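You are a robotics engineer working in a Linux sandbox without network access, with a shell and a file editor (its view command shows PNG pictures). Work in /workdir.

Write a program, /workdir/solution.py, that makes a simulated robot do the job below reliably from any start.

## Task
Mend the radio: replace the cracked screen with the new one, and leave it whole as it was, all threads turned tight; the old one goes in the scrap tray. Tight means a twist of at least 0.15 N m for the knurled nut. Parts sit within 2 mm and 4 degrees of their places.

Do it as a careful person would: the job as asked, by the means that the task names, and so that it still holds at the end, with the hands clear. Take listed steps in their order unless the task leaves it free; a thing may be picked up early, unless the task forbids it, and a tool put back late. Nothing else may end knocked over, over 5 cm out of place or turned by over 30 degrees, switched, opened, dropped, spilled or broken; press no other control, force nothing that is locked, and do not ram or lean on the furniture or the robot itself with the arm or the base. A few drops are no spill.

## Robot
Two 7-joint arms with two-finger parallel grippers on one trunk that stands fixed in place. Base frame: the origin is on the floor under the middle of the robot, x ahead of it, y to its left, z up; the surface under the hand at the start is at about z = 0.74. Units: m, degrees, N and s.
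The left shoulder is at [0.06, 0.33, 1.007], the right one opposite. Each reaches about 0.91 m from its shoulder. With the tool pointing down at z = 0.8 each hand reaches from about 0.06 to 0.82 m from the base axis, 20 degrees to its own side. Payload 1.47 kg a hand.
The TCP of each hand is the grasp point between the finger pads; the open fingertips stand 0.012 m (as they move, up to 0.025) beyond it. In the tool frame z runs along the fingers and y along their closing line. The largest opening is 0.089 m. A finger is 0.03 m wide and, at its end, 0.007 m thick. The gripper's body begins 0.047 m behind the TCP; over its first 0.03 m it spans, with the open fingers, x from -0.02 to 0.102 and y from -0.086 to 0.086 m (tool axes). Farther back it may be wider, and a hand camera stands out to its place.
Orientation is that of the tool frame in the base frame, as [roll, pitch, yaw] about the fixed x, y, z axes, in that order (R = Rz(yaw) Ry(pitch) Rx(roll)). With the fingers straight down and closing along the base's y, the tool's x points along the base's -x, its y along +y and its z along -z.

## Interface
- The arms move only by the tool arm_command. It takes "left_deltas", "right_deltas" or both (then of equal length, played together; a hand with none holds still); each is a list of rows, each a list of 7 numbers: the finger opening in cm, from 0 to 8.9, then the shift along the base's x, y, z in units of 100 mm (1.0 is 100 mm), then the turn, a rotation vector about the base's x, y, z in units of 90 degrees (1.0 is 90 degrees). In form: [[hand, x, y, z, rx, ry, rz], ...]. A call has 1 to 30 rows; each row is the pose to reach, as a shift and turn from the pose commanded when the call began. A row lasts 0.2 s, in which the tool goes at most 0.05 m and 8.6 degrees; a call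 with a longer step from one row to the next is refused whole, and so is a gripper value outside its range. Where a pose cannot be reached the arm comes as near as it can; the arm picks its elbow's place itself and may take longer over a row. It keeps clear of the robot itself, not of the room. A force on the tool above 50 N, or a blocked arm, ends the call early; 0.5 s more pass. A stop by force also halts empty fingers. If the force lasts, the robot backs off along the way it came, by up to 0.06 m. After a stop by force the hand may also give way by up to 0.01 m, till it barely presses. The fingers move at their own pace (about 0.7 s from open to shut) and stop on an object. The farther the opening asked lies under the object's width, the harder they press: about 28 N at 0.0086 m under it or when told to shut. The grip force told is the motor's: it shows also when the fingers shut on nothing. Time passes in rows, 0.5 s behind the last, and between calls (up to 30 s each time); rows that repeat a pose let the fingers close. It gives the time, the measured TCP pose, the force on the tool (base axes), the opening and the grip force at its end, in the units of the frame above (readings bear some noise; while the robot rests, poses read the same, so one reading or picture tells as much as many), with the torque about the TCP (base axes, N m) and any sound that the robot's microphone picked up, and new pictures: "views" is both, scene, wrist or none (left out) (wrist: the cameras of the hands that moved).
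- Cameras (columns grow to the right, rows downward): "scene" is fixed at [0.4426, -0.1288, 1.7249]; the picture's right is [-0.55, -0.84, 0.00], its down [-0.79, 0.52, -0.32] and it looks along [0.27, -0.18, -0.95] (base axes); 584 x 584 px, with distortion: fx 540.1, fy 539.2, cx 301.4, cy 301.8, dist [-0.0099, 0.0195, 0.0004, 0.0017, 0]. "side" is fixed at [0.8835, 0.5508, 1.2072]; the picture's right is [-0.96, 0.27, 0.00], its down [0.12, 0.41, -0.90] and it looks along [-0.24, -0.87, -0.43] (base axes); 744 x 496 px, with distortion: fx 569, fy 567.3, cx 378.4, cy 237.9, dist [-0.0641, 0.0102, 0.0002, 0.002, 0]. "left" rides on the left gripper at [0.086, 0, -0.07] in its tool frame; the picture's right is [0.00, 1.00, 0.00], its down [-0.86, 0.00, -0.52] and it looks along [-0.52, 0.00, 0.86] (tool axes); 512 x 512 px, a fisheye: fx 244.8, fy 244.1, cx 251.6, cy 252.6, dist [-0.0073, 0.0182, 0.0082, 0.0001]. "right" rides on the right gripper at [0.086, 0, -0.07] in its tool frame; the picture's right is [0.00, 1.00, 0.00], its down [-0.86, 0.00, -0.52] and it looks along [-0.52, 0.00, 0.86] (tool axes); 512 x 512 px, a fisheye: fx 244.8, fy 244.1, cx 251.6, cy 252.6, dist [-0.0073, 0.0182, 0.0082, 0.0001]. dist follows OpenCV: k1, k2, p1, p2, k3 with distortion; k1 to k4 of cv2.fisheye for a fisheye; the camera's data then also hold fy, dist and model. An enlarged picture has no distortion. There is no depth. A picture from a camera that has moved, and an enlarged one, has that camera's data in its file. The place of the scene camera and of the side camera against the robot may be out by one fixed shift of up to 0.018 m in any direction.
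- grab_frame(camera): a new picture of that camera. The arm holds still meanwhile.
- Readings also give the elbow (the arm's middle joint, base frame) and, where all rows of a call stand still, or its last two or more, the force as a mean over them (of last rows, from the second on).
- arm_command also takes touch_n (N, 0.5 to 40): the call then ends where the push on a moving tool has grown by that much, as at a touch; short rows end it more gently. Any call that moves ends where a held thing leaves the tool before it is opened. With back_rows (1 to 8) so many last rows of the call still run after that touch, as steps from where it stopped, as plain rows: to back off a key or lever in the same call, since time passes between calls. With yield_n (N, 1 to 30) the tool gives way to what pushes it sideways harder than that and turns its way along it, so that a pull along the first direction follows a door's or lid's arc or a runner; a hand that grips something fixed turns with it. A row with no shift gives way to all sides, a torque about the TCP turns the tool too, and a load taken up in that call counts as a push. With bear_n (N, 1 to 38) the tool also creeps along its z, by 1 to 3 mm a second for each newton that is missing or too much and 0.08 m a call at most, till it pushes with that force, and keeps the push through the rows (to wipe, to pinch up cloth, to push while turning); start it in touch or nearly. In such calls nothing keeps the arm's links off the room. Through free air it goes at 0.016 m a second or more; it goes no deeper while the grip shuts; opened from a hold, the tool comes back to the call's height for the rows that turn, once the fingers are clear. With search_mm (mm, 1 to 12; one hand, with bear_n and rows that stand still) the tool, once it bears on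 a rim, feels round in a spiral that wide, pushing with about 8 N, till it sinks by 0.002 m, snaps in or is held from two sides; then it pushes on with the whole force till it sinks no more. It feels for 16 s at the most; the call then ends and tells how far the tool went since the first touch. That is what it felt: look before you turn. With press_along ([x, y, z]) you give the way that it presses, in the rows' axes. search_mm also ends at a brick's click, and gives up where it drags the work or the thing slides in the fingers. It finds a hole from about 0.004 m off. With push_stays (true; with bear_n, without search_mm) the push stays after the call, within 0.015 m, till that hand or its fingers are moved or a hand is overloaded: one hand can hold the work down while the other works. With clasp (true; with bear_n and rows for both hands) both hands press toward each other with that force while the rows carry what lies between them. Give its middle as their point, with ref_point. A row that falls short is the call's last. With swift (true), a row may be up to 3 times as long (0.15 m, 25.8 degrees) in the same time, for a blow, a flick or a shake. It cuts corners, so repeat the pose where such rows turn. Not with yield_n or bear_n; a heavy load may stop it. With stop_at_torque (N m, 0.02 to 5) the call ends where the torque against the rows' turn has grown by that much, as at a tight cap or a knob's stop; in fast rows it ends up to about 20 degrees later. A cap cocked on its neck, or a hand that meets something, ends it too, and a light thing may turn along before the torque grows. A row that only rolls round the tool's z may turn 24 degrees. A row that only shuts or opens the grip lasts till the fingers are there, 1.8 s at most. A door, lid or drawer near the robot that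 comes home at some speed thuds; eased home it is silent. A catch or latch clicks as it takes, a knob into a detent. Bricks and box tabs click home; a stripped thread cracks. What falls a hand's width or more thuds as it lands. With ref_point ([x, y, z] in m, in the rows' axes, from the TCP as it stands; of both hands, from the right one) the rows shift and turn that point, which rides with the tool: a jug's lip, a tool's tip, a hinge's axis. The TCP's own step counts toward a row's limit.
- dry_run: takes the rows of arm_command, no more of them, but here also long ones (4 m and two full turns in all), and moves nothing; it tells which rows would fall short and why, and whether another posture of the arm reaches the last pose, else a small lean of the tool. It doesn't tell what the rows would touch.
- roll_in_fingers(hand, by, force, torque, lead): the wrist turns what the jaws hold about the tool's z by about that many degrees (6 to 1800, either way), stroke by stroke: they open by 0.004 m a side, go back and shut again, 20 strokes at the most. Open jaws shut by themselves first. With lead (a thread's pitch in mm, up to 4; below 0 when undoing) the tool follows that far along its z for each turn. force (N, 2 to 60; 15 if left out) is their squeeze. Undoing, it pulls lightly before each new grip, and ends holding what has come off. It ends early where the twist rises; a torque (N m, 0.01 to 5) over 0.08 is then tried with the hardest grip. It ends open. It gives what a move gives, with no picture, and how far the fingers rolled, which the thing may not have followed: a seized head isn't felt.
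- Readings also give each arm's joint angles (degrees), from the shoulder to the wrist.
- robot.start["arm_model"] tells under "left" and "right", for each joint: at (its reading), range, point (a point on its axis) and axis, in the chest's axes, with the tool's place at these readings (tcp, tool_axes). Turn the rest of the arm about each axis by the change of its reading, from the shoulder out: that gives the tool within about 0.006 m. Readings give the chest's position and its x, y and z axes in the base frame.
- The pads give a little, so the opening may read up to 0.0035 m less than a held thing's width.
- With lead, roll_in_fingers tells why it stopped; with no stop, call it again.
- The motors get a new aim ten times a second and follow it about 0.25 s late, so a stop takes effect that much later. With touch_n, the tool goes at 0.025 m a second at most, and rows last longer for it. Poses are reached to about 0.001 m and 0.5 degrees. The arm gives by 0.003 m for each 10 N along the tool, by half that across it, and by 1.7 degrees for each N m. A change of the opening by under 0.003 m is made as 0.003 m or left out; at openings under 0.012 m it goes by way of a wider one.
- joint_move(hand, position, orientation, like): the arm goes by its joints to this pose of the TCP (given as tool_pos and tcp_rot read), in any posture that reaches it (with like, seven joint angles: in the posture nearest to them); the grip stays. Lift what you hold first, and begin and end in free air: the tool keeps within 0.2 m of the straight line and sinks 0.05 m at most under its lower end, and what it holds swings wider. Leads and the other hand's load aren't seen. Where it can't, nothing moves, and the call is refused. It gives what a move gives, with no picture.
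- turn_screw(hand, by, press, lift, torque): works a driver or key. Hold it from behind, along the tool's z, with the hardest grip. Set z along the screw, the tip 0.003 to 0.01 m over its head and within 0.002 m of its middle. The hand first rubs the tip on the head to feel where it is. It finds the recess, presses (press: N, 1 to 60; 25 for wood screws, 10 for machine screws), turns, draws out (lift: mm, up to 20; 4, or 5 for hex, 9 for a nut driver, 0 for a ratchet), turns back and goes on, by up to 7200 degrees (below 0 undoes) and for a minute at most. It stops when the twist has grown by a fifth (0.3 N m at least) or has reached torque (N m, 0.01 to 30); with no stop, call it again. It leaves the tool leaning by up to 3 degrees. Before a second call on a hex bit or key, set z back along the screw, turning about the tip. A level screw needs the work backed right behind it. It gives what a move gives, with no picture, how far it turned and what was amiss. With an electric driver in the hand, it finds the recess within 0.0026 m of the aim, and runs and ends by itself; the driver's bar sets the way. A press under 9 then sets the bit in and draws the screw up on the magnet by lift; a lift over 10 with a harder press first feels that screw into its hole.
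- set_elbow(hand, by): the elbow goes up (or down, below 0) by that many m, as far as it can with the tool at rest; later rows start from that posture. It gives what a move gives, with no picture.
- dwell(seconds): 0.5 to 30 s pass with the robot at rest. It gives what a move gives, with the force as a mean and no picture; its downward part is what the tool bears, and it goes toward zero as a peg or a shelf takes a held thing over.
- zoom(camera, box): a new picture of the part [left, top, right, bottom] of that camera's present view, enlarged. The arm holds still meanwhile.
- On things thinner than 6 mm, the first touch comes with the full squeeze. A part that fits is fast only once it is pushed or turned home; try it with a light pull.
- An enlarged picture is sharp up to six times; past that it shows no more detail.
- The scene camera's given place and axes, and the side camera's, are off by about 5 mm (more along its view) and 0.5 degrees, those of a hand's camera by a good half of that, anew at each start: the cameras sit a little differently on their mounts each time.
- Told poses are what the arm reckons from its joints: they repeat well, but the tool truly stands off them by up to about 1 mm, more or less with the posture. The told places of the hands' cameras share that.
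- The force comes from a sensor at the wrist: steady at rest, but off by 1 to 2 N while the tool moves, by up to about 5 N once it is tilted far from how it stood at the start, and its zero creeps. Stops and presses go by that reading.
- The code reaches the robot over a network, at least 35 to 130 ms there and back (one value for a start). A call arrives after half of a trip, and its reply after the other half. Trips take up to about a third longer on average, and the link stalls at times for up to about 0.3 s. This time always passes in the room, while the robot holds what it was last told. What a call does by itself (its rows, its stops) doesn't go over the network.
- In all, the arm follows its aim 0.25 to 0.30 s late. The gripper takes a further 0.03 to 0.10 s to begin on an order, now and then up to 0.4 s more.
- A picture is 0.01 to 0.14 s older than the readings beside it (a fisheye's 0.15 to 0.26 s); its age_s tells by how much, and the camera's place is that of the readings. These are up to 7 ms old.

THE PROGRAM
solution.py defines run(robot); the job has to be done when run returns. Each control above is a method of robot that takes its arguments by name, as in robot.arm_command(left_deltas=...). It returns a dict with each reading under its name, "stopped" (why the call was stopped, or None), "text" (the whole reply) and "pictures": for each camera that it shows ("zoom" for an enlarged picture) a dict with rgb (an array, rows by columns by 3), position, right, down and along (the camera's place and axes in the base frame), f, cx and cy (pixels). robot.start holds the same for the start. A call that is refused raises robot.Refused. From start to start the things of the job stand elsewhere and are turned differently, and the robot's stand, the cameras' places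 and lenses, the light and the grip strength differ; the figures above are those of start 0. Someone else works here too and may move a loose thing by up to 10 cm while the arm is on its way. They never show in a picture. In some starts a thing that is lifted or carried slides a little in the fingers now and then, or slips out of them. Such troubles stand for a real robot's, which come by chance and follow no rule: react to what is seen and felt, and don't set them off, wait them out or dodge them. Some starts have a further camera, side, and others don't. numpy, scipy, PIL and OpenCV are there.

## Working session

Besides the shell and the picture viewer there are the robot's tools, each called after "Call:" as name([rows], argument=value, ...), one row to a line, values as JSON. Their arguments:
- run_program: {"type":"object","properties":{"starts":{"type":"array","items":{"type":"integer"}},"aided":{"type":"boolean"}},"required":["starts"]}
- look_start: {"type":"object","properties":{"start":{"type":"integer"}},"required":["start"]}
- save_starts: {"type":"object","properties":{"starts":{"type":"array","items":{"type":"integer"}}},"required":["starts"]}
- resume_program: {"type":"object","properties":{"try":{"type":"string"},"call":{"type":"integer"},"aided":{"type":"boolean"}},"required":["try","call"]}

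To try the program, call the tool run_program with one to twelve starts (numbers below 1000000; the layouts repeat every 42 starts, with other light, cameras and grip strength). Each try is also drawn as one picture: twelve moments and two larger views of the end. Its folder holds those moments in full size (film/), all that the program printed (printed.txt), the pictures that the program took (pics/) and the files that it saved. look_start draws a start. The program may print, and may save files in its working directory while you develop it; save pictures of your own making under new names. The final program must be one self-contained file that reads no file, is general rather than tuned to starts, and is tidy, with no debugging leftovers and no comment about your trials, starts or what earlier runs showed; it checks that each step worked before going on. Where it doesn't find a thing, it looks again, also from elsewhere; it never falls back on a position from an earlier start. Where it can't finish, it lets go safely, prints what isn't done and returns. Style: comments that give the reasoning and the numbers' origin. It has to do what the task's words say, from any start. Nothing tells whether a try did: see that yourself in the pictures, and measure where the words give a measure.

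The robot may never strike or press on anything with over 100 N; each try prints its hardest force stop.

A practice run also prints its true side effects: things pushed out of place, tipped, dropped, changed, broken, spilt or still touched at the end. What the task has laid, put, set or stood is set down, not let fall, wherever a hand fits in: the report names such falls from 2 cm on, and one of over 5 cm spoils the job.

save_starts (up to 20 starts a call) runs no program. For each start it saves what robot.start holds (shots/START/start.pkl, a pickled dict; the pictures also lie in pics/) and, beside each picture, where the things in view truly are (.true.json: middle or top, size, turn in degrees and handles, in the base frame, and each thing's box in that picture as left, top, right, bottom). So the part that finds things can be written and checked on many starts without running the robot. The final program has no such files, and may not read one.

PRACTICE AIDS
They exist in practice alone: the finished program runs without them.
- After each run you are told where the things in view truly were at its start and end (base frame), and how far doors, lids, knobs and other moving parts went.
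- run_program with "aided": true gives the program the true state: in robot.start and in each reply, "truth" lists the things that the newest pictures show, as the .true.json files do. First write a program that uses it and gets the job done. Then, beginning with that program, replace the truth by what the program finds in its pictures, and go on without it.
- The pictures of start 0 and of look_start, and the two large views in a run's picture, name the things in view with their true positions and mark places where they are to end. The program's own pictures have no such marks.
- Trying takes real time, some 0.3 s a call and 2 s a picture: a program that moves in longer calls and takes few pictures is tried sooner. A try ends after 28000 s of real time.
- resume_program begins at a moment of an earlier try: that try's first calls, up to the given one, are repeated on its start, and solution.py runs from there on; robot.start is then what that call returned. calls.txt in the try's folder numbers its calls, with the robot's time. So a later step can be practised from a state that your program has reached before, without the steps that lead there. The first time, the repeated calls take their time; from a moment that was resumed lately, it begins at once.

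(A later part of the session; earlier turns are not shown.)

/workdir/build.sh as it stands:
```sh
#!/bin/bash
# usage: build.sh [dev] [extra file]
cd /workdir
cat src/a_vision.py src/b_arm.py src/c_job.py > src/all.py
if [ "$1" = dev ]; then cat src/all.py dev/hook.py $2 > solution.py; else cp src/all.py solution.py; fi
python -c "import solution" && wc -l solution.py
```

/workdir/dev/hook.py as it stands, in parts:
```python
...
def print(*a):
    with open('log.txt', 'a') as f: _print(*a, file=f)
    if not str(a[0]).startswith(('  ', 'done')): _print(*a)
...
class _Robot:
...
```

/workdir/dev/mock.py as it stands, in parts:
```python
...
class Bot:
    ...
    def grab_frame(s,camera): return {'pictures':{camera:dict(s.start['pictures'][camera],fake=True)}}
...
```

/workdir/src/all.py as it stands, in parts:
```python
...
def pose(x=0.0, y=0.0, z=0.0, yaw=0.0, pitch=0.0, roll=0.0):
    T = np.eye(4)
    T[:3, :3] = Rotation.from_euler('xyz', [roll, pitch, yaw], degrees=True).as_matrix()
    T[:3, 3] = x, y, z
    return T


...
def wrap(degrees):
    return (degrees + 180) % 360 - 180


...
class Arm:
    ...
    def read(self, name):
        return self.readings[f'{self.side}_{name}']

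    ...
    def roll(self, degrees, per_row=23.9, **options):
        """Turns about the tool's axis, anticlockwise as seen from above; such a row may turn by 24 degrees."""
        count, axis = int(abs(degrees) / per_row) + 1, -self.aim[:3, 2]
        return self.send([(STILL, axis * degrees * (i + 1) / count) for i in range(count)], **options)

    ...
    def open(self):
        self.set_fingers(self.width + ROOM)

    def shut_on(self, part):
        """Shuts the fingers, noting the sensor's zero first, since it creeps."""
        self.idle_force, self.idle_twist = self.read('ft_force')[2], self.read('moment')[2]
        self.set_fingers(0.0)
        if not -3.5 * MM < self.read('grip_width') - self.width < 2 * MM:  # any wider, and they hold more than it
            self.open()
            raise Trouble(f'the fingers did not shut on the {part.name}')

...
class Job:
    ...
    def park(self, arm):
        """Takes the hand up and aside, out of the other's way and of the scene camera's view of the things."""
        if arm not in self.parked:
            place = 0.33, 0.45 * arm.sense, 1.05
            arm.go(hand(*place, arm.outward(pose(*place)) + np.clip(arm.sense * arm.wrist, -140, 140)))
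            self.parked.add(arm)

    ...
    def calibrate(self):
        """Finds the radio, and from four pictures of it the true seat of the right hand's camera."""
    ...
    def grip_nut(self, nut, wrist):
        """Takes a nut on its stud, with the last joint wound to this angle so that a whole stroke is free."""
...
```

Call:
run_program(starts=[200,201,202,203,204,205,206,207,208,209,210,211])

```text
start 200: the program ran to its end; ended at 796 s after 468 calls; force stops 0; side effects: none; picture: runs/037_start200/film.png
truly, at the start (base frame, m): radio body middle [0.635, -0.204, 0.773], turned -102.0 degrees; new screen middle [0.714, 0.054, 0.749], turned -102.0 degrees; screen frame middle [0.571, -0.19, 0.775], turned -102.0 degrees; face plate middle [0.616, -0.2, 0.783], turned -102.0 degrees; knurled nut middle [0.58, -0.127, 0.789], turned -102.0 degrees; knurled nut middle [0.553, -0.252, 0.789], turned -102.0 degrees; cracked screen middle [0.571, -0.19, 0.77], turned -102.0 degrees; scrap top [0.575, 0.117, 0.744], turned -121.0 degrees; scrap tray middle [0.575, 0.117, 0.752], turned -121.0 degrees
truly, at the end (base frame, m): radio body middle [0.634, -0.204, 0.773], turned -102.0 degrees; new screen middle [0.571, -0.19, 0.77], turned 78.0 degrees; screen frame middle [0.571, -0.19, 0.775], turned -102.0 degrees; face plate middle [0.615, -0.2, 0.783], turned -102.0 degrees; knurled nut middle [0.58, -0.127, 0.789], turned -48.0 degrees; knurled nut middle [0.553, -0.252, 0.789], turned -35.0 degrees; cracked screen middle [0.574, 0.118, 0.753], turned 158.0 degrees; scrap top [0.575, 0.117, 0.744], turned -121.0 degrees
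done: find the radio
done: find the scrap tray and the new screen
done: unscrew the left nut
done: unscrew the right nut
done: take out the face plate
done: take out the screen frame
done: put the cracked screen in the scrap tray
done: fit the new screen
done: fit the screen frame
done: fit the face plate
done: screw the left nut on tight
done: screw the right nut on tight
done: see that the cracked screen still lies in the tray
the radio is mended

start 201: the program ran to its end; ended at 765 s after 459 calls; force stops 0; side effects: none; picture: runs/037_start201/film.png
truly, at the start (base frame, m): radio body middle [0.725, -0.247, 0.773], turned -127.0 degrees; new screen middle [0.528, -0.183, 0.749], turned 129.0 degrees; screen frame middle [0.673, -0.207, 0.775], turned -127.0 degrees; face plate middle [0.709, -0.235, 0.783], turned -127.0 degrees; knurled nut middle [0.708, -0.154, 0.789], turned -127.0 degrees; knurled nut middle [0.631, -0.256, 0.789], turned -127.0 degrees; cracked screen middle [0.673, -0.207, 0.77], turned -127.0 degrees; scrap top [0.765, 0.048, 0.744], turned -112.0 degrees
truly, at the end (base frame, m): radio body middle [0.724, -0.245, 0.773], turned -128.0 degrees; new screen middle [0.673, -0.204, 0.77], turned 52.0 degrees; screen frame middle [0.673, -0.204, 0.775], turned -128.0 degrees; face plate middle [0.709, -0.233, 0.783], turned -128.0 degrees; knurled nut middle [0.709, -0.151, 0.789], turned -75.0 degrees; knurled nut middle [0.63, -0.252, 0.789], turned -64.0 degrees; cracked screen middle [0.765, 0.047, 0.753], turned 159.0 degrees; scrap top [0.765, 0.048, 0.744], turned -112.0 degrees
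done: find the radio
done: find the scrap tray and the new screen
done: unscrew the left nut
done: unscrew the right nut
done: take out the face plate
done: take out the screen frame
done: put the cracked screen in the scrap tray
done: fit the new screen
done: fit the screen frame
done: fit the face plate
done: screw the left nut on tight
done: screw the right nut on tight
done: see that the cracked screen still lies in the tray
the radio is mended

start 202: the program ran to its end; ended at 758 s after 453 calls; force stops 0; side effects: none; picture: runs/037_start202/film.png
truly, at the start (base frame, m): radio body middle [0.626, -0.257, 0.773], turned -54.0 degrees; new screen middle [0.506, -0.077, 0.749], turned 116.0 degrees; screen frame middle [0.573, -0.296, 0.775], turned -54.0 degrees; face plate middle [0.61, -0.269, 0.783], turned -54.0 degrees; knurled nut middle [0.532, -0.247, 0.789], turned -54.0 degrees; knurled nut middle [0.607, -0.35, 0.789], turned -54.0 degrees; cracked screen middle [0.573, -0.296, 0.77], turned -54.0 degrees; scrap top [0.633, 0.201, 0.744], turned -67.0 degrees; scrap tray middle [0.633, 0.201, 0.752], turned -67.0 degrees
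truly, at the end (base frame, m): radio body middle [0.625, -0.26, 0.773], turned -54.0 degrees; new screen middle [0.572, -0.298, 0.77], turned 126.0 degrees; screen frame middle [0.572, -0.298, 0.775], turned -55.0 degrees; face plate middle [0.609, -0.271, 0.783], turned -54.0 degrees; knurled nut middle [0.531, -0.248, 0.789], turned -1.0 degrees; knurled nut middle [0.606, -0.353, 0.789], turned 13.0 degrees; cracked screen middle [0.632, 0.201, 0.753], turned -13.0 degrees; scrap top [0.633, 0.201, 0.744], turned -67.0 degrees
done: find the radio
done: find the scrap tray and the new screen
done: unscrew the left nut
done: unscrew the right nut
done: take out the face plate
done: take out the screen frame
done: put the cracked screen in the scrap tray
done: fit the new screen
done: fit the screen frame
done: fit the face plate
done: screw the left nut on tight
done: screw the right nut on tight
done: see that the cracked screen still lies in the tray
the radio is mended

start 203: the program ran to its end; ended at 753 s after 450 calls; force stops 0; side effects: none; picture: runs/037_start203/film.png
truly, at the start (base frame, m): radio body middle [0.57, -0.267, 0.773], turned -57.0 degrees; new screen middle [0.693, -0.087, 0.749], turned 7.0 degrees; screen frame middle [0.515, -0.303, 0.775], turned -57.0 degrees; face plate middle [0.553, -0.278, 0.783], turned -57.0 degrees; knurled nut middle [0.477, -0.251, 0.789], turned -57.0 degrees; knurled nut middle [0.547, -0.359, 0.789], turned -57.0 degrees; cracked screen middle [0.515, -0.303, 0.77], turned -57.0 degrees; scrap top [0.516, 0.07, 0.744], turned -95.0 degrees; scrap tray middle [0.516, 0.07, 0.752], turned -95.0 degrees
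truly, at the end (base frame, m): radio body middle [0.569, -0.268, 0.773], turned -57.0 degrees; new screen middle [0.514, -0.304, 0.77], turned -57.0 degrees; screen frame middle [0.514, -0.303, 0.775], turned -57.0 degrees; face plate middle [0.553, -0.279, 0.783], turned -57.0 degrees; knurled nut middle [0.475, -0.253, 0.789], turned 2.0 degrees; knurled nut middle [0.546, -0.36, 0.789], turned 9.0 degrees; cracked screen middle [0.516, 0.07, 0.753], turned 42.0 degrees; scrap top [0.516, 0.07, 0.744], turned -95.0 degrees
done: find the radio
done: find the scrap tray and the new screen
done: unscrew the left nut
done: unscrew the right nut
done: take out the face plate
done: take out the screen frame
done: put the cracked screen in the scrap tray
fit the new screen: the fingers did not shut on the new screen
done: fit the new screen
done: fit the screen frame
done: fit the face plate
done: screw the left nut on tight
done: screw the right nut on tight
done: see that the cracked screen still lies in the tray
the radio is mended

start 204: the program ran to its end; ended at 791 s after 467 calls; force stops 0; side effects: none; picture: runs/037_start204/film.png
truly, at the start (base frame, m): radio body middle [0.594, -0.105, 0.773], turned -150.0 degrees; new screen middle [0.656, 0.083, 0.749], turned 174.0 degrees; screen frame middle [0.561, -0.048, 0.775], turned -150.0 degrees; face plate middle [0.584, -0.088, 0.783], turned -150.0 degrees; knurled nut middle [0.614, -0.012, 0.789], turned -150.0 degrees; knurled nut middle [0.504, -0.077, 0.789], turned -150.0 degrees; cracked screen middle [0.561, -0.048, 0.77], turned -150.0 degrees; scrap top [0.579, 0.302, 0.744], turned -74.0 degrees; scrap tray middle [0.579, 0.302, 0.752], turned -74.0 degrees
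truly, at the end (base frame, m): radio body middle [0.594, -0.103, 0.773], turned -150.0 degrees; new screen middle [0.562, -0.046, 0.77], turned -150.0 degrees; screen frame middle [0.562, -0.046, 0.775], turned -150.0 degrees; face plate middle [0.585, -0.086, 0.783], turned -150.0 degrees; knurled nut middle [0.614, -0.01, 0.789], turned -107.0 degrees; knurled nut middle [0.504, -0.075, 0.789], turned -103.0 degrees; cracked screen middle [0.578, 0.301, 0.753], turned 176.0 degrees; scrap top [0.579, 0.302, 0.744], turned -74.0 degrees; scrap tray middle [0.579, 0.302, 0.752], turned -74.0 degrees
done: find the radio
done: find the scrap tray and the new screen
done: unscrew the left nut
done: unscrew the right nut
done: take out the face plate
done: take out the screen frame
done: put the cracked screen in the scrap tray
done: fit the new screen
done: fit the screen frame
done: fit the face plate
done: screw the left nut on tight
done: screw the right nut on tight
done: see that the cracked screen still lies in the tray
the radio is mended

start 205: the program ran to its end; ended at 786 s after 452 calls; force stops 0; side effects: none; picture: runs/037_start205/film.png
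truly, at the start (base frame, m): radio body middle [0.551, -0.236, 0.773], turned -92.0 degrees; new screen middle [0.608, -0.101, 0.749], turned 37.0 degrees; screen frame middle [0.486, -0.234, 0.775], turned -92.0 degrees; face plate middle [0.532, -0.235, 0.783], turned -92.0 degrees; knurled nut middle [0.484, -0.17, 0.789], turned -92.0 degrees; knurled nut middle [0.479, -0.297, 0.789], turned -92.0 degrees; cracked screen middle [0.486, -0.234, 0.77], turned -92.0 degrees; scrap top [0.866, 0.038, 0.744], turned -94.0 degrees
truly, at the end (base frame, m): radio body middle [0.551, -0.234, 0.773], turned -94.0 degrees; new screen middle [0.485, -0.23, 0.77], turned 86.0 degrees; screen frame middle [0.485, -0.23, 0.775], turned -94.0 degrees; face plate middle [0.531, -0.232, 0.783], turned -94.0 degrees; knurled nut middle [0.485, -0.166, 0.789], turned -55.0 degrees; knurled nut middle [0.477, -0.294, 0.789], turned -37.0 degrees; cracked screen middle [0.865, 0.038, 0.753], turned 160.0 degrees; scrap top [0.866, 0.038, 0.744], turned -94.0 degrees
done: find the radio
done: find the scrap tray and the new screen
done: unscrew the left nut
done: unscrew the right nut
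done: take out the face plate
done: take out the screen frame
done: put the cracked screen in the scrap tray
done: fit the new screen
done: fit the screen frame
done: fit the face plate
done: screw the left nut on tight
done: screw the right nut on tight
done: see that the cracked screen still lies in the tray
the radio is mended

start 206: the program ran to its end; ended at 766 s after 461 calls; force stops 0; side effects: none; picture: runs/037_start206/film.png
truly, at the start (base frame, m): radio body middle [0.661, -0.196, 0.773], turned -115.0 degrees; new screen middle [0.688, 0.038, 0.749], turned 73.0 degrees; screen frame middle [0.601, -0.168, 0.775], turned -115.0 degrees; face plate middle [0.643, -0.188, 0.783], turned -115.0 degrees; knurled nut middle [0.625, -0.108, 0.789], turned -115.0 degrees; knurled nut middle [0.57, -0.224, 0.789], turned -115.0 degrees; cracked screen middle [0.601, -0.168, 0.77], turned -115.0 degrees; scrap top [0.52, 0.041, 0.744], turned -81.0 degrees; scrap tray middle [0.52, 0.041, 0.752], turned -81.0 degrees
truly, at the end (base frame, m): radio body middle [0.66, -0.194, 0.773], turned -117.0 degrees; new screen middle [0.602, -0.165, 0.77], turned 63.0 degrees; screen frame middle [0.602, -0.165, 0.775], turned -117.0 degrees; face plate middle [0.643, -0.185, 0.783], turned -117.0 degrees; knurled nut middle [0.627, -0.106, 0.789], turned -33.0 degrees; knurled nut middle [0.569, -0.22, 0.789], turned -64.0 degrees; cracked screen middle [0.519, 0.041, 0.753], turned -141.0 degrees; scrap top [0.52, 0.041, 0.744], turned -81.0 degrees
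done: find the radio
done: find the scrap tray and the new screen
done: unscrew the left nut
done: unscrew the right nut
done: take out the face plate
done: take out the screen frame
done: put the cracked screen in the scrap tray
fit the new screen: the fingers did not shut on the new screen
done: fit the new screen
done: fit the screen frame
done: fit the face plate
done: screw the left nut on tight
done: screw the right nut on tight
done: see that the cracked screen still lies in the tray
the radio is mended

start 207: the program ran to its end; ended at 769 s after 449 calls; force stops 0; side effects: none; picture: runs/037_start207/film.png
truly, at the start (base frame, m): radio body middle [0.553, -0.28, 0.773], turned -110.0 degrees; new screen middle [0.546, -0.032, 0.749], turned -164.0 degrees; screen frame middle [0.491, -0.258, 0.775], turned -110.0 degrees; face plate middle [0.535, -0.273, 0.783], turned -110.0 degrees; knurled nut middle [0.51, -0.196, 0.789], turned -110.0 degrees; knurled nut middle [0.466, -0.316, 0.789], turned -110.0 degrees; cracked screen middle [0.491, -0.258, 0.77], turned -110.0 degrees; scrap top [0.707, -0.084, 0.744], turned -163.0 degrees; scrap tray middle [0.707, -0.084, 0.752], turned -163.0 degrees
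truly, at the end (base frame, m): radio body middle [0.553, -0.28, 0.773], turned -110.0 degrees; new screen middle [0.492, -0.257, 0.77], turned -110.0 degrees; screen frame middle [0.492, -0.257, 0.775], turned -110.0 degrees; face plate middle [0.535, -0.272, 0.783], turned -110.0 degrees; knurled nut middle [0.51, -0.195, 0.789], turned -57.0 degrees; knurled nut middle [0.465, -0.315, 0.789], turned -74.0 degrees; cracked screen middle [0.707, -0.084, 0.753], turned -159.0 degrees; scrap top [0.707, -0.084, 0.744], turned -163.0 degrees
done: find the radio
done: find the scrap tray and the new screen
done: unscrew the left nut
done: unscrew the right nut
done: take out the face plate
done: take out the screen frame
done: put the cracked screen in the scrap tray
done: fit the new screen
done: fit the screen frame
fit the face plate: the fingers did not shut on the face plate
done: fit the face plate
done: screw the left nut on tight
done: screw the right nut on tight
done: see that the cracked screen still lies in the tray
the radio is mended

start 208: the program ran to its end; ended at 745 s after 452 calls; force stops 0; side effects: none; picture: runs/037_start208/film.png
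truly, at the start (base frame, m): radio body middle [0.54, -0.24, 0.773], turned -87.0 degrees; new screen middle [0.503, 0.08, 0.749], turned 103.0 degrees; screen frame middle [0.475, -0.243, 0.775], turned -87.0 degrees; face plate middle [0.52, -0.241, 0.783], turned -87.0 degrees; knurled nut middle [0.467, -0.18, 0.789], turned -87.0 degrees; knurled nut middle [0.474, -0.308, 0.789], turned -87.0 degrees; cracked screen middle [0.475, -0.243, 0.77], turned -87.0 degrees; scrap top [0.722, -0.144, 0.744], turned 89.0 degrees; scrap tray middle [0.722, -0.144, 0.752], turned 89.0 degrees
truly, at the end (base frame, m): radio body middle [0.538, -0.239, 0.773], turned -87.0 degrees; new screen middle [0.473, -0.242, 0.77], turned 93.0 degrees; screen frame middle [0.473, -0.242, 0.775], turned -87.0 degrees; face plate middle [0.519, -0.24, 0.783], turned -87.0 degrees; knurled nut middle [0.466, -0.178, 0.789], turned -53.0 degrees; knurled nut middle [0.472, -0.306, 0.789], turned -25.0 degrees; cracked screen middle [0.721, -0.144, 0.753], turned -164.0 degrees; scrap top [0.722, -0.144, 0.744], turned 89.0 degrees
done: find the radio
done: find the scrap tray and the new screen
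done: unscrew the left nut
done: unscrew the right nut
take out the face plate: the face plate slipped out of the fingers
done: take out the face plate
done: take out the screen frame
done: put the cracked screen in the scrap tray
done: fit the new screen
done: fit the screen frame
done: fit the face plate
done: screw the left nut on tight
done: screw the right nut on tight
done: see that the cracked screen still lies in the tray
the radio is mended

start 209: the program ran to its end; ended at 703 s after 432 calls; force stops 0; side effects: none; picture: runs/037_start209/film.png
truly, at the start (base frame, m): radio body middle [0.637, -0.16, 0.773], turned -73.0 degrees; new screen middle [0.447, -0.174, 0.749], turned 116.0 degrees; screen frame middle [0.574, -0.18, 0.775], turned -73.0 degrees; face plate middle [0.618, -0.166, 0.783], turned -73.0 degrees; knurled nut middle [0.552, -0.12, 0.789], turned -73.0 degrees; knurled nut middle [0.589, -0.242, 0.789], turned -73.0 degrees; cracked screen middle [0.574, -0.18, 0.77], turned -73.0 degrees; scrap top [0.503, 0.167, 0.744], turned -57.0 degrees; scrap tray middle [0.503, 0.167, 0.752], turned -57.0 degrees
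truly, at the end (base frame, m): radio body middle [0.633, -0.163, 0.773], turned -72.0 degrees; new screen middle [0.571, -0.183, 0.77], turned 108.0 degrees; screen frame middle [0.571, -0.184, 0.775], turned -72.0 degrees; face plate middle [0.615, -0.17, 0.783], turned -72.0 degrees; knurled nut middle [0.548, -0.124, 0.789], turned -22.0 degrees; knurled nut middle [0.586, -0.245, 0.789], turned -6.0 degrees; cracked screen middle [0.502, 0.167, 0.753], turned 49.0 degrees; scrap top [0.503, 0.167, 0.744], turned -57.0 degrees
done: find the radio
done: find the scrap tray and the new screen
done: unscrew the left nut
done: unscrew the right nut
done: take out the face plate
done: take out the screen frame
done: put the cracked screen in the scrap tray
done: fit the new screen
done: fit the screen frame
done: fit the face plate
done: screw the left nut on tight
done: screw the right nut on tight
done: see that the cracked screen still lies in the tray
the radio is mended

start 210: the program ran to its end; ended at 776 s after 452 calls; force stops 0; side effects: none; picture: runs/037_start210/film.png
truly, at the start (base frame, m): radio body middle [0.633, -0.318, 0.773], turned -63.0 degrees; new screen middle [0.694, -0.12, 0.749], turned -157.0 degrees; screen frame middle [0.574, -0.348, 0.775], turned -63.0 degrees; face plate middle [0.615, -0.327, 0.783], turned -63.0 degrees; knurled nut middle [0.541, -0.293, 0.789], turned -63.0 degrees; knurled nut middle [0.6, -0.407, 0.789], turned -63.0 degrees; cracked screen middle [0.574, -0.348, 0.77], turned -63.0 degrees; scrap top [0.789, 0.009, 0.744], turned -90.0 degrees; scrap tray middle [0.789, 0.009, 0.752], turned -90.0 degrees
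truly, at the end (base frame, m): radio body middle [0.632, -0.32, 0.773], turned -63.0 degrees; new screen middle [0.574, -0.35, 0.77], turned 117.0 degrees; screen frame middle [0.575, -0.35, 0.775], turned -63.0 degrees; face plate middle [0.615, -0.329, 0.783], turned -63.0 degrees; knurled nut middle [0.541, -0.295, 0.789], turned -10.0 degrees; knurled nut middle [0.6, -0.409, 0.789], turned 2.0 degrees; cracked screen middle [0.791, 0.009, 0.753], turned -24.0 degrees; scrap top [0.789, 0.009, 0.744], turned -90.0 degrees
done: find the radio
done: find the scrap tray and the new screen
done: unscrew the left nut
done: unscrew the right nut
done: take out the face plate
done: take out the screen frame
done: put the cracked screen in the scrap tray
done: fit the new screen
done: fit the screen frame
done: fit the face plate
done: screw the left nut on tight
done: screw the right nut on tight
done: see that the cracked screen still lies in the tray
the radio is mended

start 211: the program ran to its end; ended at 710 s after 451 calls; force stops 0; side effects: none; picture: runs/037_start211/film.png
truly, at the start (base frame, m): radio body middle [0.54, -0.367, 0.773], turned -54.0 degrees; new screen middle [0.466, -0.015, 0.749], turned -12.0 degrees; screen frame middle [0.487, -0.406, 0.775], turned -54.0 degrees; face plate middle [0.524, -0.379, 0.783], turned -54.0 degrees; knurled nut middle [0.446, -0.357, 0.789], turned -54.0 degrees; knurled nut middle [0.522, -0.46, 0.789], turned -54.0 degrees; cracked screen middle [0.487, -0.406, 0.77], turned -54.0 degrees; scrap top [0.637, -0.13, 0.744], turned 110.0 degrees; scrap tray middle [0.637, -0.13, 0.752], turned 110.0 degrees
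truly, at the end (base frame, m): radio body middle [0.538, -0.367, 0.773], turned -54.0 degrees; new screen middle [0.485, -0.406, 0.77], turned -54.0 degrees; screen frame middle [0.486, -0.406, 0.775], turned -54.0 degrees; face plate middle [0.522, -0.379, 0.783], turned -54.0 degrees; knurled nut middle [0.444, -0.357, 0.789], turned -5.0 degrees; knurled nut middle [0.52, -0.46, 0.789], turned 21.0 degrees; cracked screen middle [0.635, -0.13, 0.753], turned 19.0 degrees; scrap top [0.637, -0.13, 0.744], turned 110.0 degrees
done: find the radio
done: find the scrap tray and the new screen
done: unscrew the left nut
done: unscrew the right nut
done: take out the face plate
done: take out the screen frame
done: put the cracked screen in the scrap tray
done: fit the new screen
done: fit the screen frame
done: fit the face plate
screw the left nut on tight: the fingers did not shut on the left nut
done: screw the left nut on tight
done: screw the right nut on tight
done: see that the cracked screen still lies in the tray
the radio is mended
```

View /workdir/runs/037_start208/film.png

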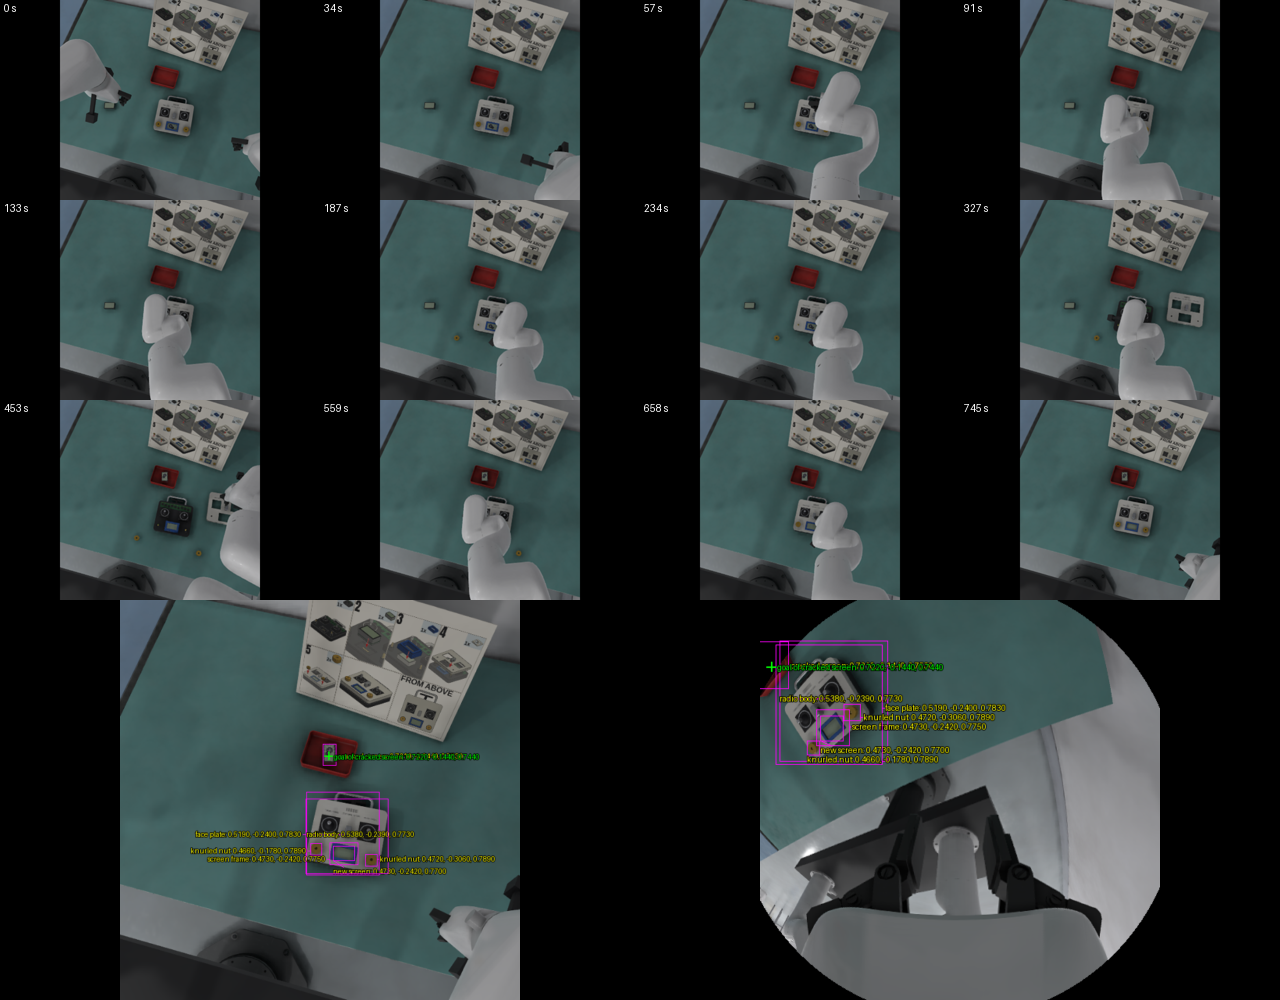

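```bash
cd /workdir && ls runs/037_start200/pics | grep -v json | tr '\n' ' '; ls; ls runs/037_start200; grep -E "SCREEN|BODY" runs/035_start158/log.txt | cut -c1-160 | head -40
```

```text
000_left.png 000_right.png 000_scene.png 000_side.png 004_scene.png 007_zoom.png 009_zoom.png 012_zoom.png 013_right.png 015_zoom.png 016_right.png 019_zoom.png 020_right.png 022_zoom.png 023_right.png 026_scene.png 029_zoom.png 031_zoom.png 034_scene.png 036_zoom.png 039_zoom.png 041_zoom.png 045_zoom.png 104_zoom.png 114_zoom.png 117_zoom.png 172_zoom.png 181_zoom.png 183_zoom.png 188_zoom.png 190_zoom.png 199_zoom.png 202_zoom.png 207_zoom.png 209_zoom.png 218_zoom.png 220_zoom.png 222_zoom.png 228_zoom.png 230_zoom.png 239_zoom.png 242_zoom.png 248_zoom.png 250_zoom.png 252_zoom.png 263_zoom.png 265_zoom.png 267_zoom.png 269_zoom.png 275_zoom.png 278_zoom.png 287_zoom.png 289_zoom.png 294_zoom.png 296_zoom.png 298_zoom.png 306_zoom.png 308_zoom.png 310_zoom.png 312_zoom.png 317_zoom.png 319_zoom.png 322_zoom.png 329_zoom.png 331_zoom.png 333_zoom.png 335_zoom.png 341_zoom.png 343_zoom.png 345_zoom.png 352_zoom.png 354_zoom.png 356_zoom.png 358_zoom.png 364_zoom.png 366_zoom.png 368_zoom.png 376_zoom.png 378_zoom.png 381_zoom.png 438_zoom.png 441_zoom.png 443_zoom.png 448_zoom.png 450_zoom.png 452_zoom.png 459_zoom.png 461_zoom.png 464_zoom.png 517_zoom.png 519_zoom.png build.sh
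dev
lg.py
mont.py
old
pics
runs
shots
solution.py
src
start0
tab.py
v
calls.txt
film
film.png
pics
printed.txt
solution.py
  [  56.2 #31] cand SCREEN 0.80(720 46 740) 0.61(578 -202 740) 0.55(263 -165 740) 0.52(1010 212 740)
  [  60.5 #33] recog SCREEN try_level<sight (714.6 54.0 737.1 | 0.0 0.0 77.6) d (6.7 7.0 -2.9 | 0.0 0.0 -0.4) q 1.00 pic 33
  [  63.0 #35] recog SCREEN try_level<sight (713.4 53.1 738.8 | 0.0 0.0 77.6) d (-1.1 1.0 -1.2 | 0.0 0.0 -0.1) q 0.85 pic 35
  [ 287.5 #172] recog BODY try_level<sight (615.0 -200.5 739.8 | 0.0 0.0 -101.5) d (0.0 0.4 -0.2 | 0.0 0.0 0.1) q 0.85 pic 172
  [ 317.4 #191] recog BODY try_level<sight (614.7 -200.4 739.9 | 0.0 0.0 -101.6) d (0.0 -0.4 -0.1 | 0.0 0.0 -0.0) q 0.90 pic 191
  [ 320.7 #193] fit SCREEN confirm<pick (569.8 -191.3 761.0 | 0.0 0.0 -101.4) d (0.1 0.2 0.2 | 0.0 0.0 0.2) q 1.00 pic 193
  [ 327.9 #198] askew SCREEN measure_hold<pick (569.5 -191.3 816.5 | 0.0 0.0 -101.4) d (0.1 0.0 0.1 | 0.0 0.0 -0.0) q 0.98 pic 198
  [ 332.7 #200] askew SCREEN measure_hold<set_down (419.6 179.6 815.5 | -0.1 0.1 157.6) d (0.1 0.0 -0.1 | -0.0 0.0 -0.0) q 0.96 pic 200
  [ 346.4 #208] recog SCREEN try_level<sight (420.9 179.7 738.9 | 0.0 0.0 157.6) d (-0.9 -0.1 -1.1 | 0.0 0.0 0.2) q 0.98 pic 208
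  [ 354.7 #211] fit SCREEN confirm<pick (418.6 182.6 739.2 | 0.0 0.0 157.7) d (3.2 -1.8 0.2 | 0.0 0.0 0.1) q 0.92 pic 211
  [ 363.6 #216] askew SCREEN measure_hold<pick (419.7 182.9 816.1 | 0.2 -0.4 157.8) d (-0.3 -0.9 -0.0 | 0.0 0.0 0.1) q 0.97 pic 216
  [ 375.4 #223] recog SCREEN try_level<sight (437.0 173.3 739.0 | 0.0 0.0 154.7) d (-2.0 2.0 -1.0 | 0.0 0.0 -3.1) q 0.99 pic 223
  [ 375.4 #223] recog SCREEN_flip try_level<sight (433.7 168.1 721.7 | 0.0 0.0 -115.3) d (-0.9 8.2 -18.3 | 0.0 0.0 87.0) q 0.47 pic 223
  [ 375.4 #223] recog SCREEN_edge try_level<sight (435.7 180.6 740.1 | 0.0 0.0 -115.3) d (1.9 -4.2 0.1 | 0.0 0.0 86.9) q 0.47 pic 223
  [ 377.2 #225] recog SCREEN try_level<sight (437.2 173.2 738.4 | 0.0 0.0 154.8) d (-0.2 0.0 -1.6 | 0.0 0.0 0.0) q 0.99 pic 225
  [ 377.2 #225] recog SCREEN_flip try_level<sight (433.4 167.8 720.6 | 0.0 0.0 64.7) d (0.9 6.6 -19.4 | 0.0 0.0 -90.0) q 0.68 pic 225
  [ 377.2 #225] recog SCREEN_edge try_level<sight (442.5 172.0 738.7 | 0.0 0.0 64.8) d (-5.5 -1.1 -1.3 | 0.0 0.0 -89.9) q 0.51 pic 225
  [ 382.1 #229] recog SCREEN try_level<sight (437.1 173.5 739.0 | 0.0 0.0 154.7) d (0.3 -0.2 -1.0 | 0.0 0.0 -0.1) q 0.99 pic 229
  [ 389.9 #232] fit SCREEN confirm<pick (435.3 176.3 739.3 | 0.0 0.0 154.9) d (2.9 -1.8 0.3 | 0.0 0.0 0.2) q 0.96 pic 232
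  [ 398.5 #237] askew SCREEN measure_hold<pick (435.9 176.1 816.1 | -0.0 0.1 154.9) d (-0.1 -0.3 0.2 | 0.0 0.0 0.0) q 0.93 pic 237
  [ 402.8 #241] askew SCREEN measure_hold<set_down (572.5 119.9 816.0 | 0.0 -0.2 157.9) d (-0.0 0.0 0.1 | -0.0 0.0 0.0) q 0.95 pic 241
  [ 421.1 #250] recog SCREEN try_level<sight (574.0 117.8 743.7 | 0.0 0.0 157.6) d (-2.7 1.5 3.7 | 0.0 0.0 -0.0) q 0.99 pic 250
  [ 424.0 #252] recog BODY try_level<sight (614.9 -200.3 739.8 | 0.0 0.0 -101.5) d (-0.2 0.2 -0.2 | 0.0 0.0 0.0) q 0.90 pic 252
  [ 426.9 #254] recog SCREEN try_level<sight (713.5 53.0 739.0 | 0.0 0.0 77.5) d (-0.0 -0.1 -1.0 | 0.0 0.0 -0.0) q 0.85 pic 254
  [ 429.7 #256] fit SCREEN confirm<pick (713.2 53.7 739.4 | 0.0 0.0 77.6) d (0.6 0.4 0.4 | 0.0 0.0 0.1) q 0.89 pic 256
  [ 439.2 #261] askew SCREEN measure_hold<pick (713.6 53.4 816.4 | -0.1 -0.2 77.5) d (-0.6 -0.1 -0.2 | -0.0 0.0 -0.0) q 0.81 pic 261
  [ 441.9 #263] askew SCREEN measure_hold<set_down (680.1 -14.6 816.4 | -0.1 -0.0 27.0) d (0.0 0.0 -0.0 | 0.0 0.0 -0.0) q 1.00 pic 263
  [ 456.6 #271] recog SCREEN try_level<sight (680.3 -15.6 738.6 | 0.0 0.0 27.0) d (0.0 -0.7 -1.4 | 0.0 0.0 0.1) q 0.98 pic 271
  [ 458.3 #273] fit SCREEN confirm<pick (680.1 -15.6 738.9 | 0.0 0.0 26.9) d (-0.2 0.1 0.4 | 0.0 0.0 -0.1) q 1.00 pic 273
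  [ 466.9 #278] askew SCREEN measure_hold<pick (680.4 -16.3 815.7 | 0.0 0.0 26.9) d (-0.9 -0.1 -0.2 | 0.0 0.0 -0.0) q 0.98 pic 278
  [ 470.0 #280] fit BODY confirm<confirm_radio (615.2 -200.6 739.8 | 0.0 0.0 -101.5) d (0.2 0.3 -0.0 | 0.0 0.0 0.0) q 0.86 pic 280
  [ 471.6 #282] askew SCREEN measure_hold<insert (569.6 -191.6 815.9 | 0.3 0.1 78.3) d (0.0 0.0 0.0 | 0.0 0.0 0.0) q 0.99 pic 282
  [ 482.4 #290] askew SCREEN confirm<install (569.4 -191.0 760.5 | 0.0 0.0 78.6) d (0.3 0.7 -0.3 | 0.0 0.0 0.1) q 1.00 pic 290
  [ 485.5 #292] recog BODY try_level<sight (614.9 -200.5 739.7 | 0.0 0.0 -101.6) d (-0.0 -0.3 -0.3 | 0.0 0.0 -0.1) q 0.90 pic 292
  [ 511.1 #310] recog BODY try_level<sight (614.8 -200.2 739.6 | 0.0 0.0 -101.6) d (-0.2 -0.1 -0.4 | 0.0 0.0 -0.0) q 0.90 pic 310
  [ 528.7 #321] fit BODY confirm<confirm_radio (615.1 -200.5 739.9 | 0.0 0.0 -101.6) d (0.1 0.4 0.3 | 0.0 0.0 -0.0) q 0.88 pic 321
  [ 543.4 #332] recog BODY try_level<sight (614.5 -200.4 739.6 | 0.0 0.0 -101.5) d (0.1 -0.6 -0.4 | 0.0 0.0 0.1) q 0.85 pic 332
  [ 560.5 #343] fit BODY confirm<confirm_radio (614.8 -200.5 739.7 | 0.0 0.0 -101.5) d (0.0 0.3 0.1 | 0.0 0.0 0.0) q 0.92 pic 343
  [ 827.6 #510] recog SCREEN try_level<sight (574.1 117.8 743.7 | 0.0 0.0 157.6) d (-0.1 -0.0 3.7 | 0.0 0.0 -0.1) q 0.99 pic 510
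```

```bash
cd /workdir && P=runs/037_start200/pics; python - <<'E'
import cv2,numpy as np
P='/workdir/runs/037_start200/pics/'
ims=[]
for n in ('039','248','250','267','269','275','287','289','298','306','308','322'):
    im=cv2.imread(P+n+'_zoom.png'); im=cv2.resize(im,(400,400),interpolation=cv2.INTER_AREA)
    im=(255*np.clip(im/255*1.5,0,1)**.8).astype(np.uint8); cv2.putText(im,n,(4,20),0,.7,(0,255,255),2); ims.append(im)
cv2.imwrite('/workdir/v/m.png',np.vstack([np.hstack(ims[i:i+4]) for i in (0,4,8)]))
E
```

```text
(no output)
```

View /workdir/v/m.png

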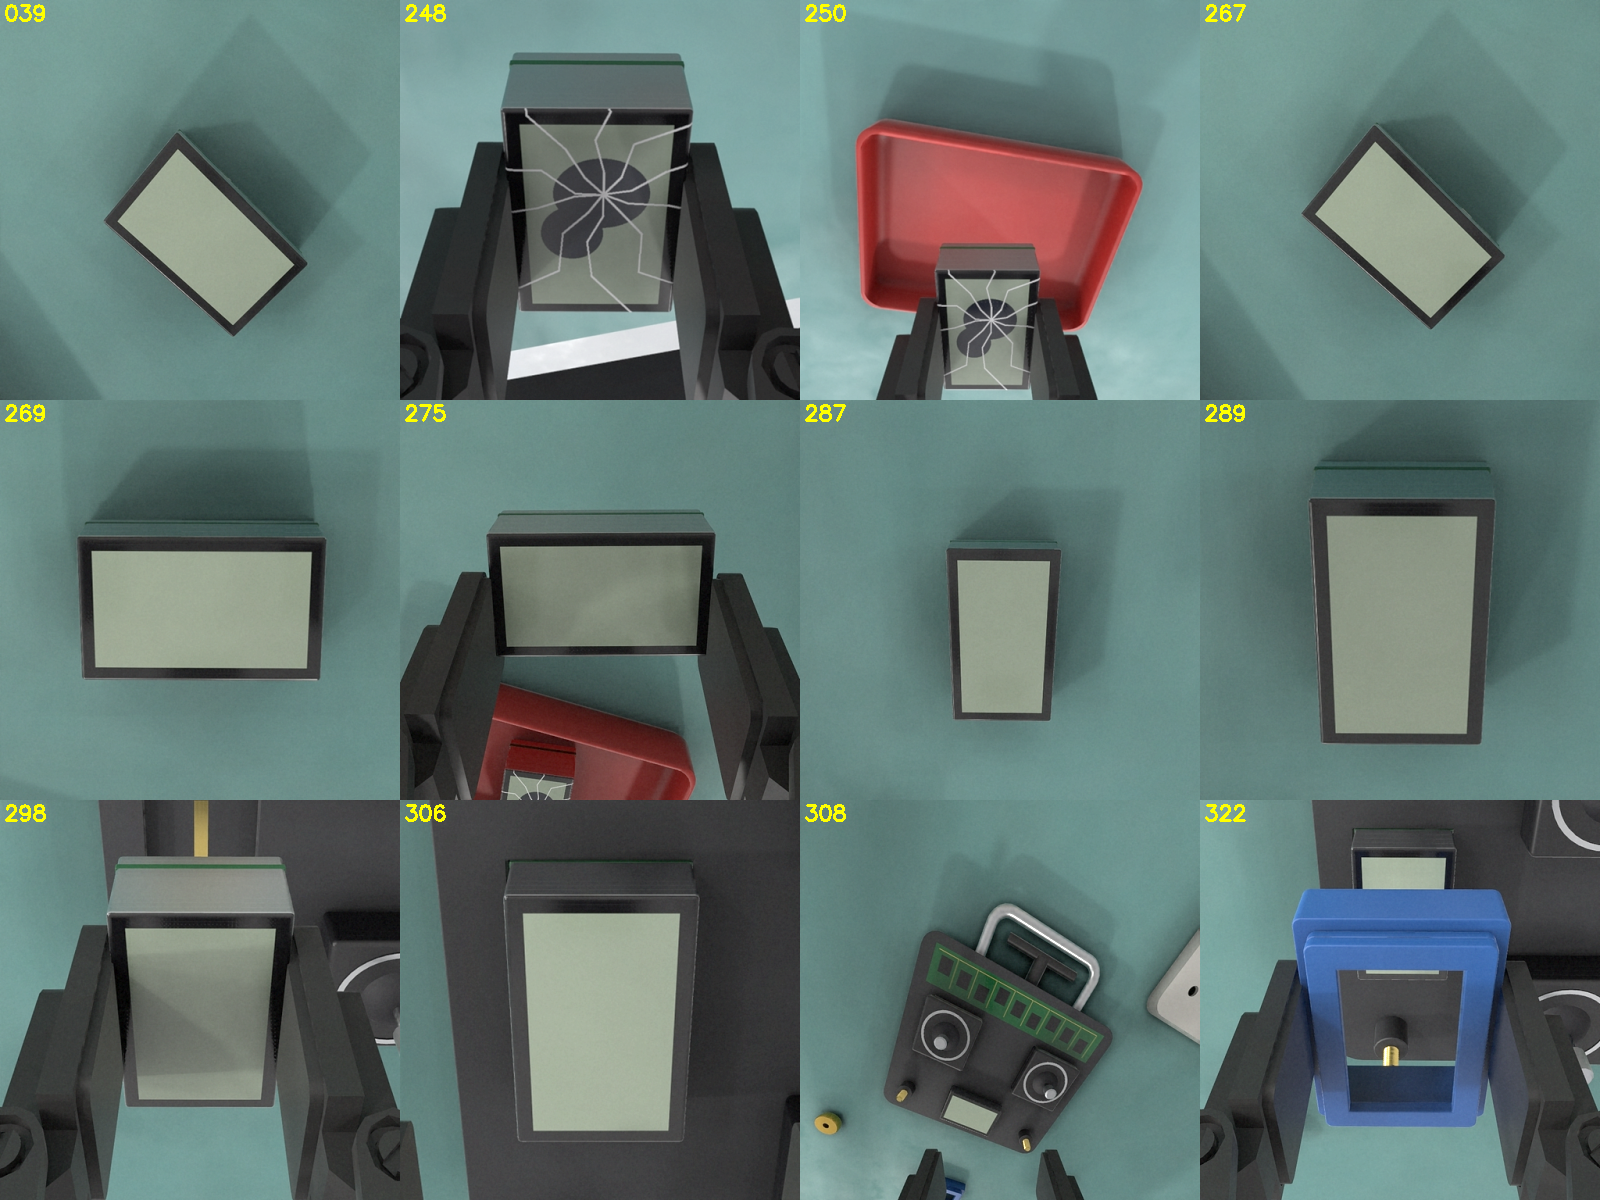

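```bash
cd /workdir && tail -2 runs/037_start200/calls.txt runs/037_start206/calls.txt runs/037_start208/calls.txt; cat > dev/tight.py <<'E'

def run(robot):
    start = dict(robot.start); start['pictures'] = {}
    for c in ('scene', 'right', 'left'):
        start['pictures'][c] = robot.grab_frame(camera=c)['pictures'][c]
    R = _Robot(robot); R.start = start
    job = Job(R)
    job.calibrate()
    def truth(nut):
        t = robot.grab_frame(camera='right')['truth']
        t = t if isinstance(t, list) else t['things']
        def mid(x): return np.array(x.get('middle', x.get('top')))
        n = min((x for x in t if 'nut' in x['name']), key=lambda x: norm(mid(x) - nut.pose[:3, 3]))
        p = next((x for x in t if 'plate' in x['name']), None)
        key = next(k for k in n if 'turn' in k or 'yaw' in k)
        return round(float(wrap(n[key] - p[key])), 1)
    for nut in job.nuts:
        arm = job.grip_nut(nut, -60)
        out = [(0.0, truth(nut))]
        for i in range(8):
            arm.roll(-1.0)
            out.append((round(arm.read('moment')[2] - arm.idle_twist, 2), truth(nut)))
        print('RESULT tighten (twist, nut angle to plate)', nut.name, out)
        arm.open(); arm.shut_on(nut)
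        out = [(0.0, truth(nut))]
        for i in range(12):
            arm.roll(1.0)
            out.append((round(arm.read('moment')[2] - arm.idle_twist, 2), truth(nut)))
        print('RESULT undo', nut.name, out)
        arm.open()
    job.park(job.right)
E
./build.sh dev dev/tight.py; head -c 900 shots/$(ls shots | head -1)/pics/000_scene.true.json
```

```text
1524 solution.py
{"time_s": 0.0, "things": [{"name": "radio body", "centre": [0.633, -0.318, 0.773], "size": [0.17, 0.19, 0.066], "yaw": -63.0, "tilt": 0, "foot_top_z": [0.74, 0.806], "box": [279, 291, 387, 397]}, {"name": "new screen", "centre": [0.694, -0.12, 0.749], "size": [0.052, 0.032, 0.019], "yaw": -157.0, "tilt": 0, "foot_top_z": [0.74, 0.759], "box": [207, 349, 240, 379]}, {"name": "screen frame", "centre": [0.574, -0.348, 0.775], "size": [0.065, 0.045, 0.018], "yaw": -63.0, "tilt": 0, "foot_top_z": [0.766, 0.783], "box": [347, 328, 383, 367]}, {"name": "face plate", "centre": [0.615, -0.327, 0.783], "size": [0.17, 0.15, 0.034], "yaw": -63.0, "tilt": 0, "foot_top_z": [0.766, 0.8], "box": [286, 279, 399, 395]}, {"name": "knurled nut", "centre": [0.541, -0.293, 0.789], "size": [0.025, 0.024, 0.014], "yaw": -63.0, "tilt": 0, "foot_top_z": [0.782, 0.796], "box": [344, 370, 359, 385]}, {"name": "knutail: option used in invalid context -- 2
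```

```bash
cd /workdir && sed -i "s/x.get('middle', x.get('top'))/x['centre']/" dev/tight.py && ./build.sh dev dev/tight.py; for s in 200 206 208; do tail -n 1 runs/037_start$s/calls.txt; done
```

```text
1524 solution.py
468 796.2 s arm_command
461 765.8 s arm_command
452 745.1 s arm_command
```

Call:
resume_program(try="037_start200", call=468, aided=true)

```text
start 200: the program ran to its end; ended at 898 s after 131 calls; force stops 0; side effects: none; picture: runs/038_start200/film.png
truly, at the start (base frame, m): radio body middle [0.635, -0.204, 0.773], turned -102.0 degrees; new screen middle [0.714, 0.054, 0.749], turned -102.0 degrees; screen frame middle [0.571, -0.19, 0.775], turned -102.0 degrees; face plate middle [0.616, -0.2, 0.783], turned -102.0 degrees; knurled nut middle [0.58, -0.127, 0.789], turned -102.0 degrees; knurled nut middle [0.553, -0.252, 0.789], turned -102.0 degrees; cracked screen middle [0.571, -0.19, 0.77], turned -102.0 degrees; scrap top [0.575, 0.117, 0.744], turned -121.0 degrees; scrap tray middle [0.575, 0.117, 0.752], turned -121.0 degrees
truly, at the end (base frame, m): radio body middle [0.634, -0.204, 0.773], turned -102.0 degrees; new screen middle [0.571, -0.19, 0.77], turned 78.0 degrees; screen frame middle [0.571, -0.19, 0.775], turned -102.0 degrees; face plate middle [0.615, -0.2, 0.783], turned -103.0 degrees; knurled nut middle [0.58, -0.127, 0.789], turned -50.0 degrees; knurled nut middle [0.553, -0.252, 0.789], turned -32.0 degrees; cracked screen middle [0.574, 0.118, 0.753], turned 158.0 degrees; scrap top [0.575, 0.117, 0.744], turned -121.0 degrees
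RESULT tighten (twist, nut angle to plate) left nut [(0.0, 54.0), (0.25, 54.0), (0.26, 54.0), (0.22, 54.0), (0.25, 54.0), (0.19, 53.0), (0.17, 53.0), (0.23, 53.0), (0.23, 53.0)]
RESULT undo left nut [(0.0, 53.0), (-0.08, 53.0), (-0.11, 53.0), (-0.09, 53.0), (-0.06, 53.0), (-0.05, 53.0), (-0.09, 53.0), (-0.02, 53.0), (-0.06, 53.0), (-0.04, 53.0), (-0.01, 53.0), (0.02, 53.0), (0.0, 53.0)]
RESULT tighten (twist, nut angle to plate) right nut [(0.0, 67.0), (0.17, 67.0), (0.21, 67.0), (0.23, 67.0), (0.19, 67.0), (0.31, 67.0), (0.27, 66.0), (0.23, 66.0), (0.38, 65.0)]
RESULT undo right nut [(0.0, 65.0), (-0.03, 65.0), (-0.07, 65.0), (-0.06, 65.0), (-0.15, 65.0), (-0.21, 65.0), (-0.18, 66.0), (-0.23, 66.0), (-0.24, 67.0), (-0.23, 68.0), (-0.19, 69.0), (-0.19, 70.0), (-0.19, 71.0)]
```

Call:
resume_program(try="037_start206", call=461, aided=true)

```text
start 206: the program ran to its end; ended at 867 s after 131 calls; force stops 0; side effects: none; picture: runs/039_start206/film.png
truly, at the start (base frame, m): radio body middle [0.661, -0.196, 0.773], turned -115.0 degrees; new screen middle [0.688, 0.038, 0.749], turned 73.0 degrees; screen frame middle [0.601, -0.168, 0.775], turned -115.0 degrees; face plate middle [0.643, -0.188, 0.783], turned -115.0 degrees; knurled nut middle [0.625, -0.108, 0.789], turned -115.0 degrees; knurled nut middle [0.57, -0.224, 0.789], turned -115.0 degrees; cracked screen middle [0.601, -0.168, 0.77], turned -115.0 degrees; scrap top [0.52, 0.041, 0.744], turned -81.0 degrees; scrap tray middle [0.52, 0.041, 0.752], turned -81.0 degrees
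truly, at the end (base frame, m): radio body middle [0.66, -0.194, 0.773], turned -117.0 degrees; new screen middle [0.602, -0.165, 0.77], turned 63.0 degrees; screen frame middle [0.603, -0.165, 0.775], turned -117.0 degrees; face plate middle [0.643, -0.185, 0.783], turned -117.0 degrees; knurled nut middle [0.627, -0.106, 0.789], turned -23.0 degrees; knurled nut middle [0.569, -0.22, 0.789], turned -63.0 degrees; cracked screen middle [0.519, 0.041, 0.753], turned -141.0 degrees; scrap top [0.52, 0.041, 0.744], turned -81.0 degrees
RESULT tighten (twist, nut angle to plate) left nut [(0.0, 84.0), (0.15, 84.0), (0.12, 84.0), (0.12, 84.0), (0.14, 84.0), (0.1, 84.0), (0.1, 84.0), (0.07, 84.0), (0.05, 84.0)]
RESULT undo left nut [(0.0, 84.0), (-0.22, 84.0), (-0.23, 85.0), (-0.19, 86.0), (-0.16, 87.0), (-0.18, 88.0), (-0.19, 89.0), (-0.17, 90.0), (-0.14, 91.0), (-0.16, 91.0), (-0.17, 93.0), (-0.13, 93.0), (-0.12, 94.0)]
RESULT tighten (twist, nut angle to plate) right nut [(0.0, 53.0), (0.18, 53.0), (0.22, 52.0), (0.31, 52.0), (0.29, 52.0), (0.41, 51.0), (0.32, 50.0), (0.37, 50.0), (0.39, 49.0)]
RESULT undo right nut [(0.0, 49.0), (-0.01, 49.0), (-0.08, 49.0), (-0.11, 49.0), (-0.1, 49.0), (-0.2, 50.0), (-0.21, 50.0), (-0.21, 50.0), (-0.22, 50.0), (-0.32, 51.0), (-0.3, 52.0), (-0.26, 53.0), (-0.25, 54.0)]
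```

```bash
cd /workdir && ./build.sh && md5sum solution.py old/final_candidate_1.py
```

```text
1404 solution.py
24f8d2925adb24f79ac0dd2ee6ae5455  solution.py
24f8d2925adb24f79ac0dd2ee6ae5455  old/final_candidate_1.py
```

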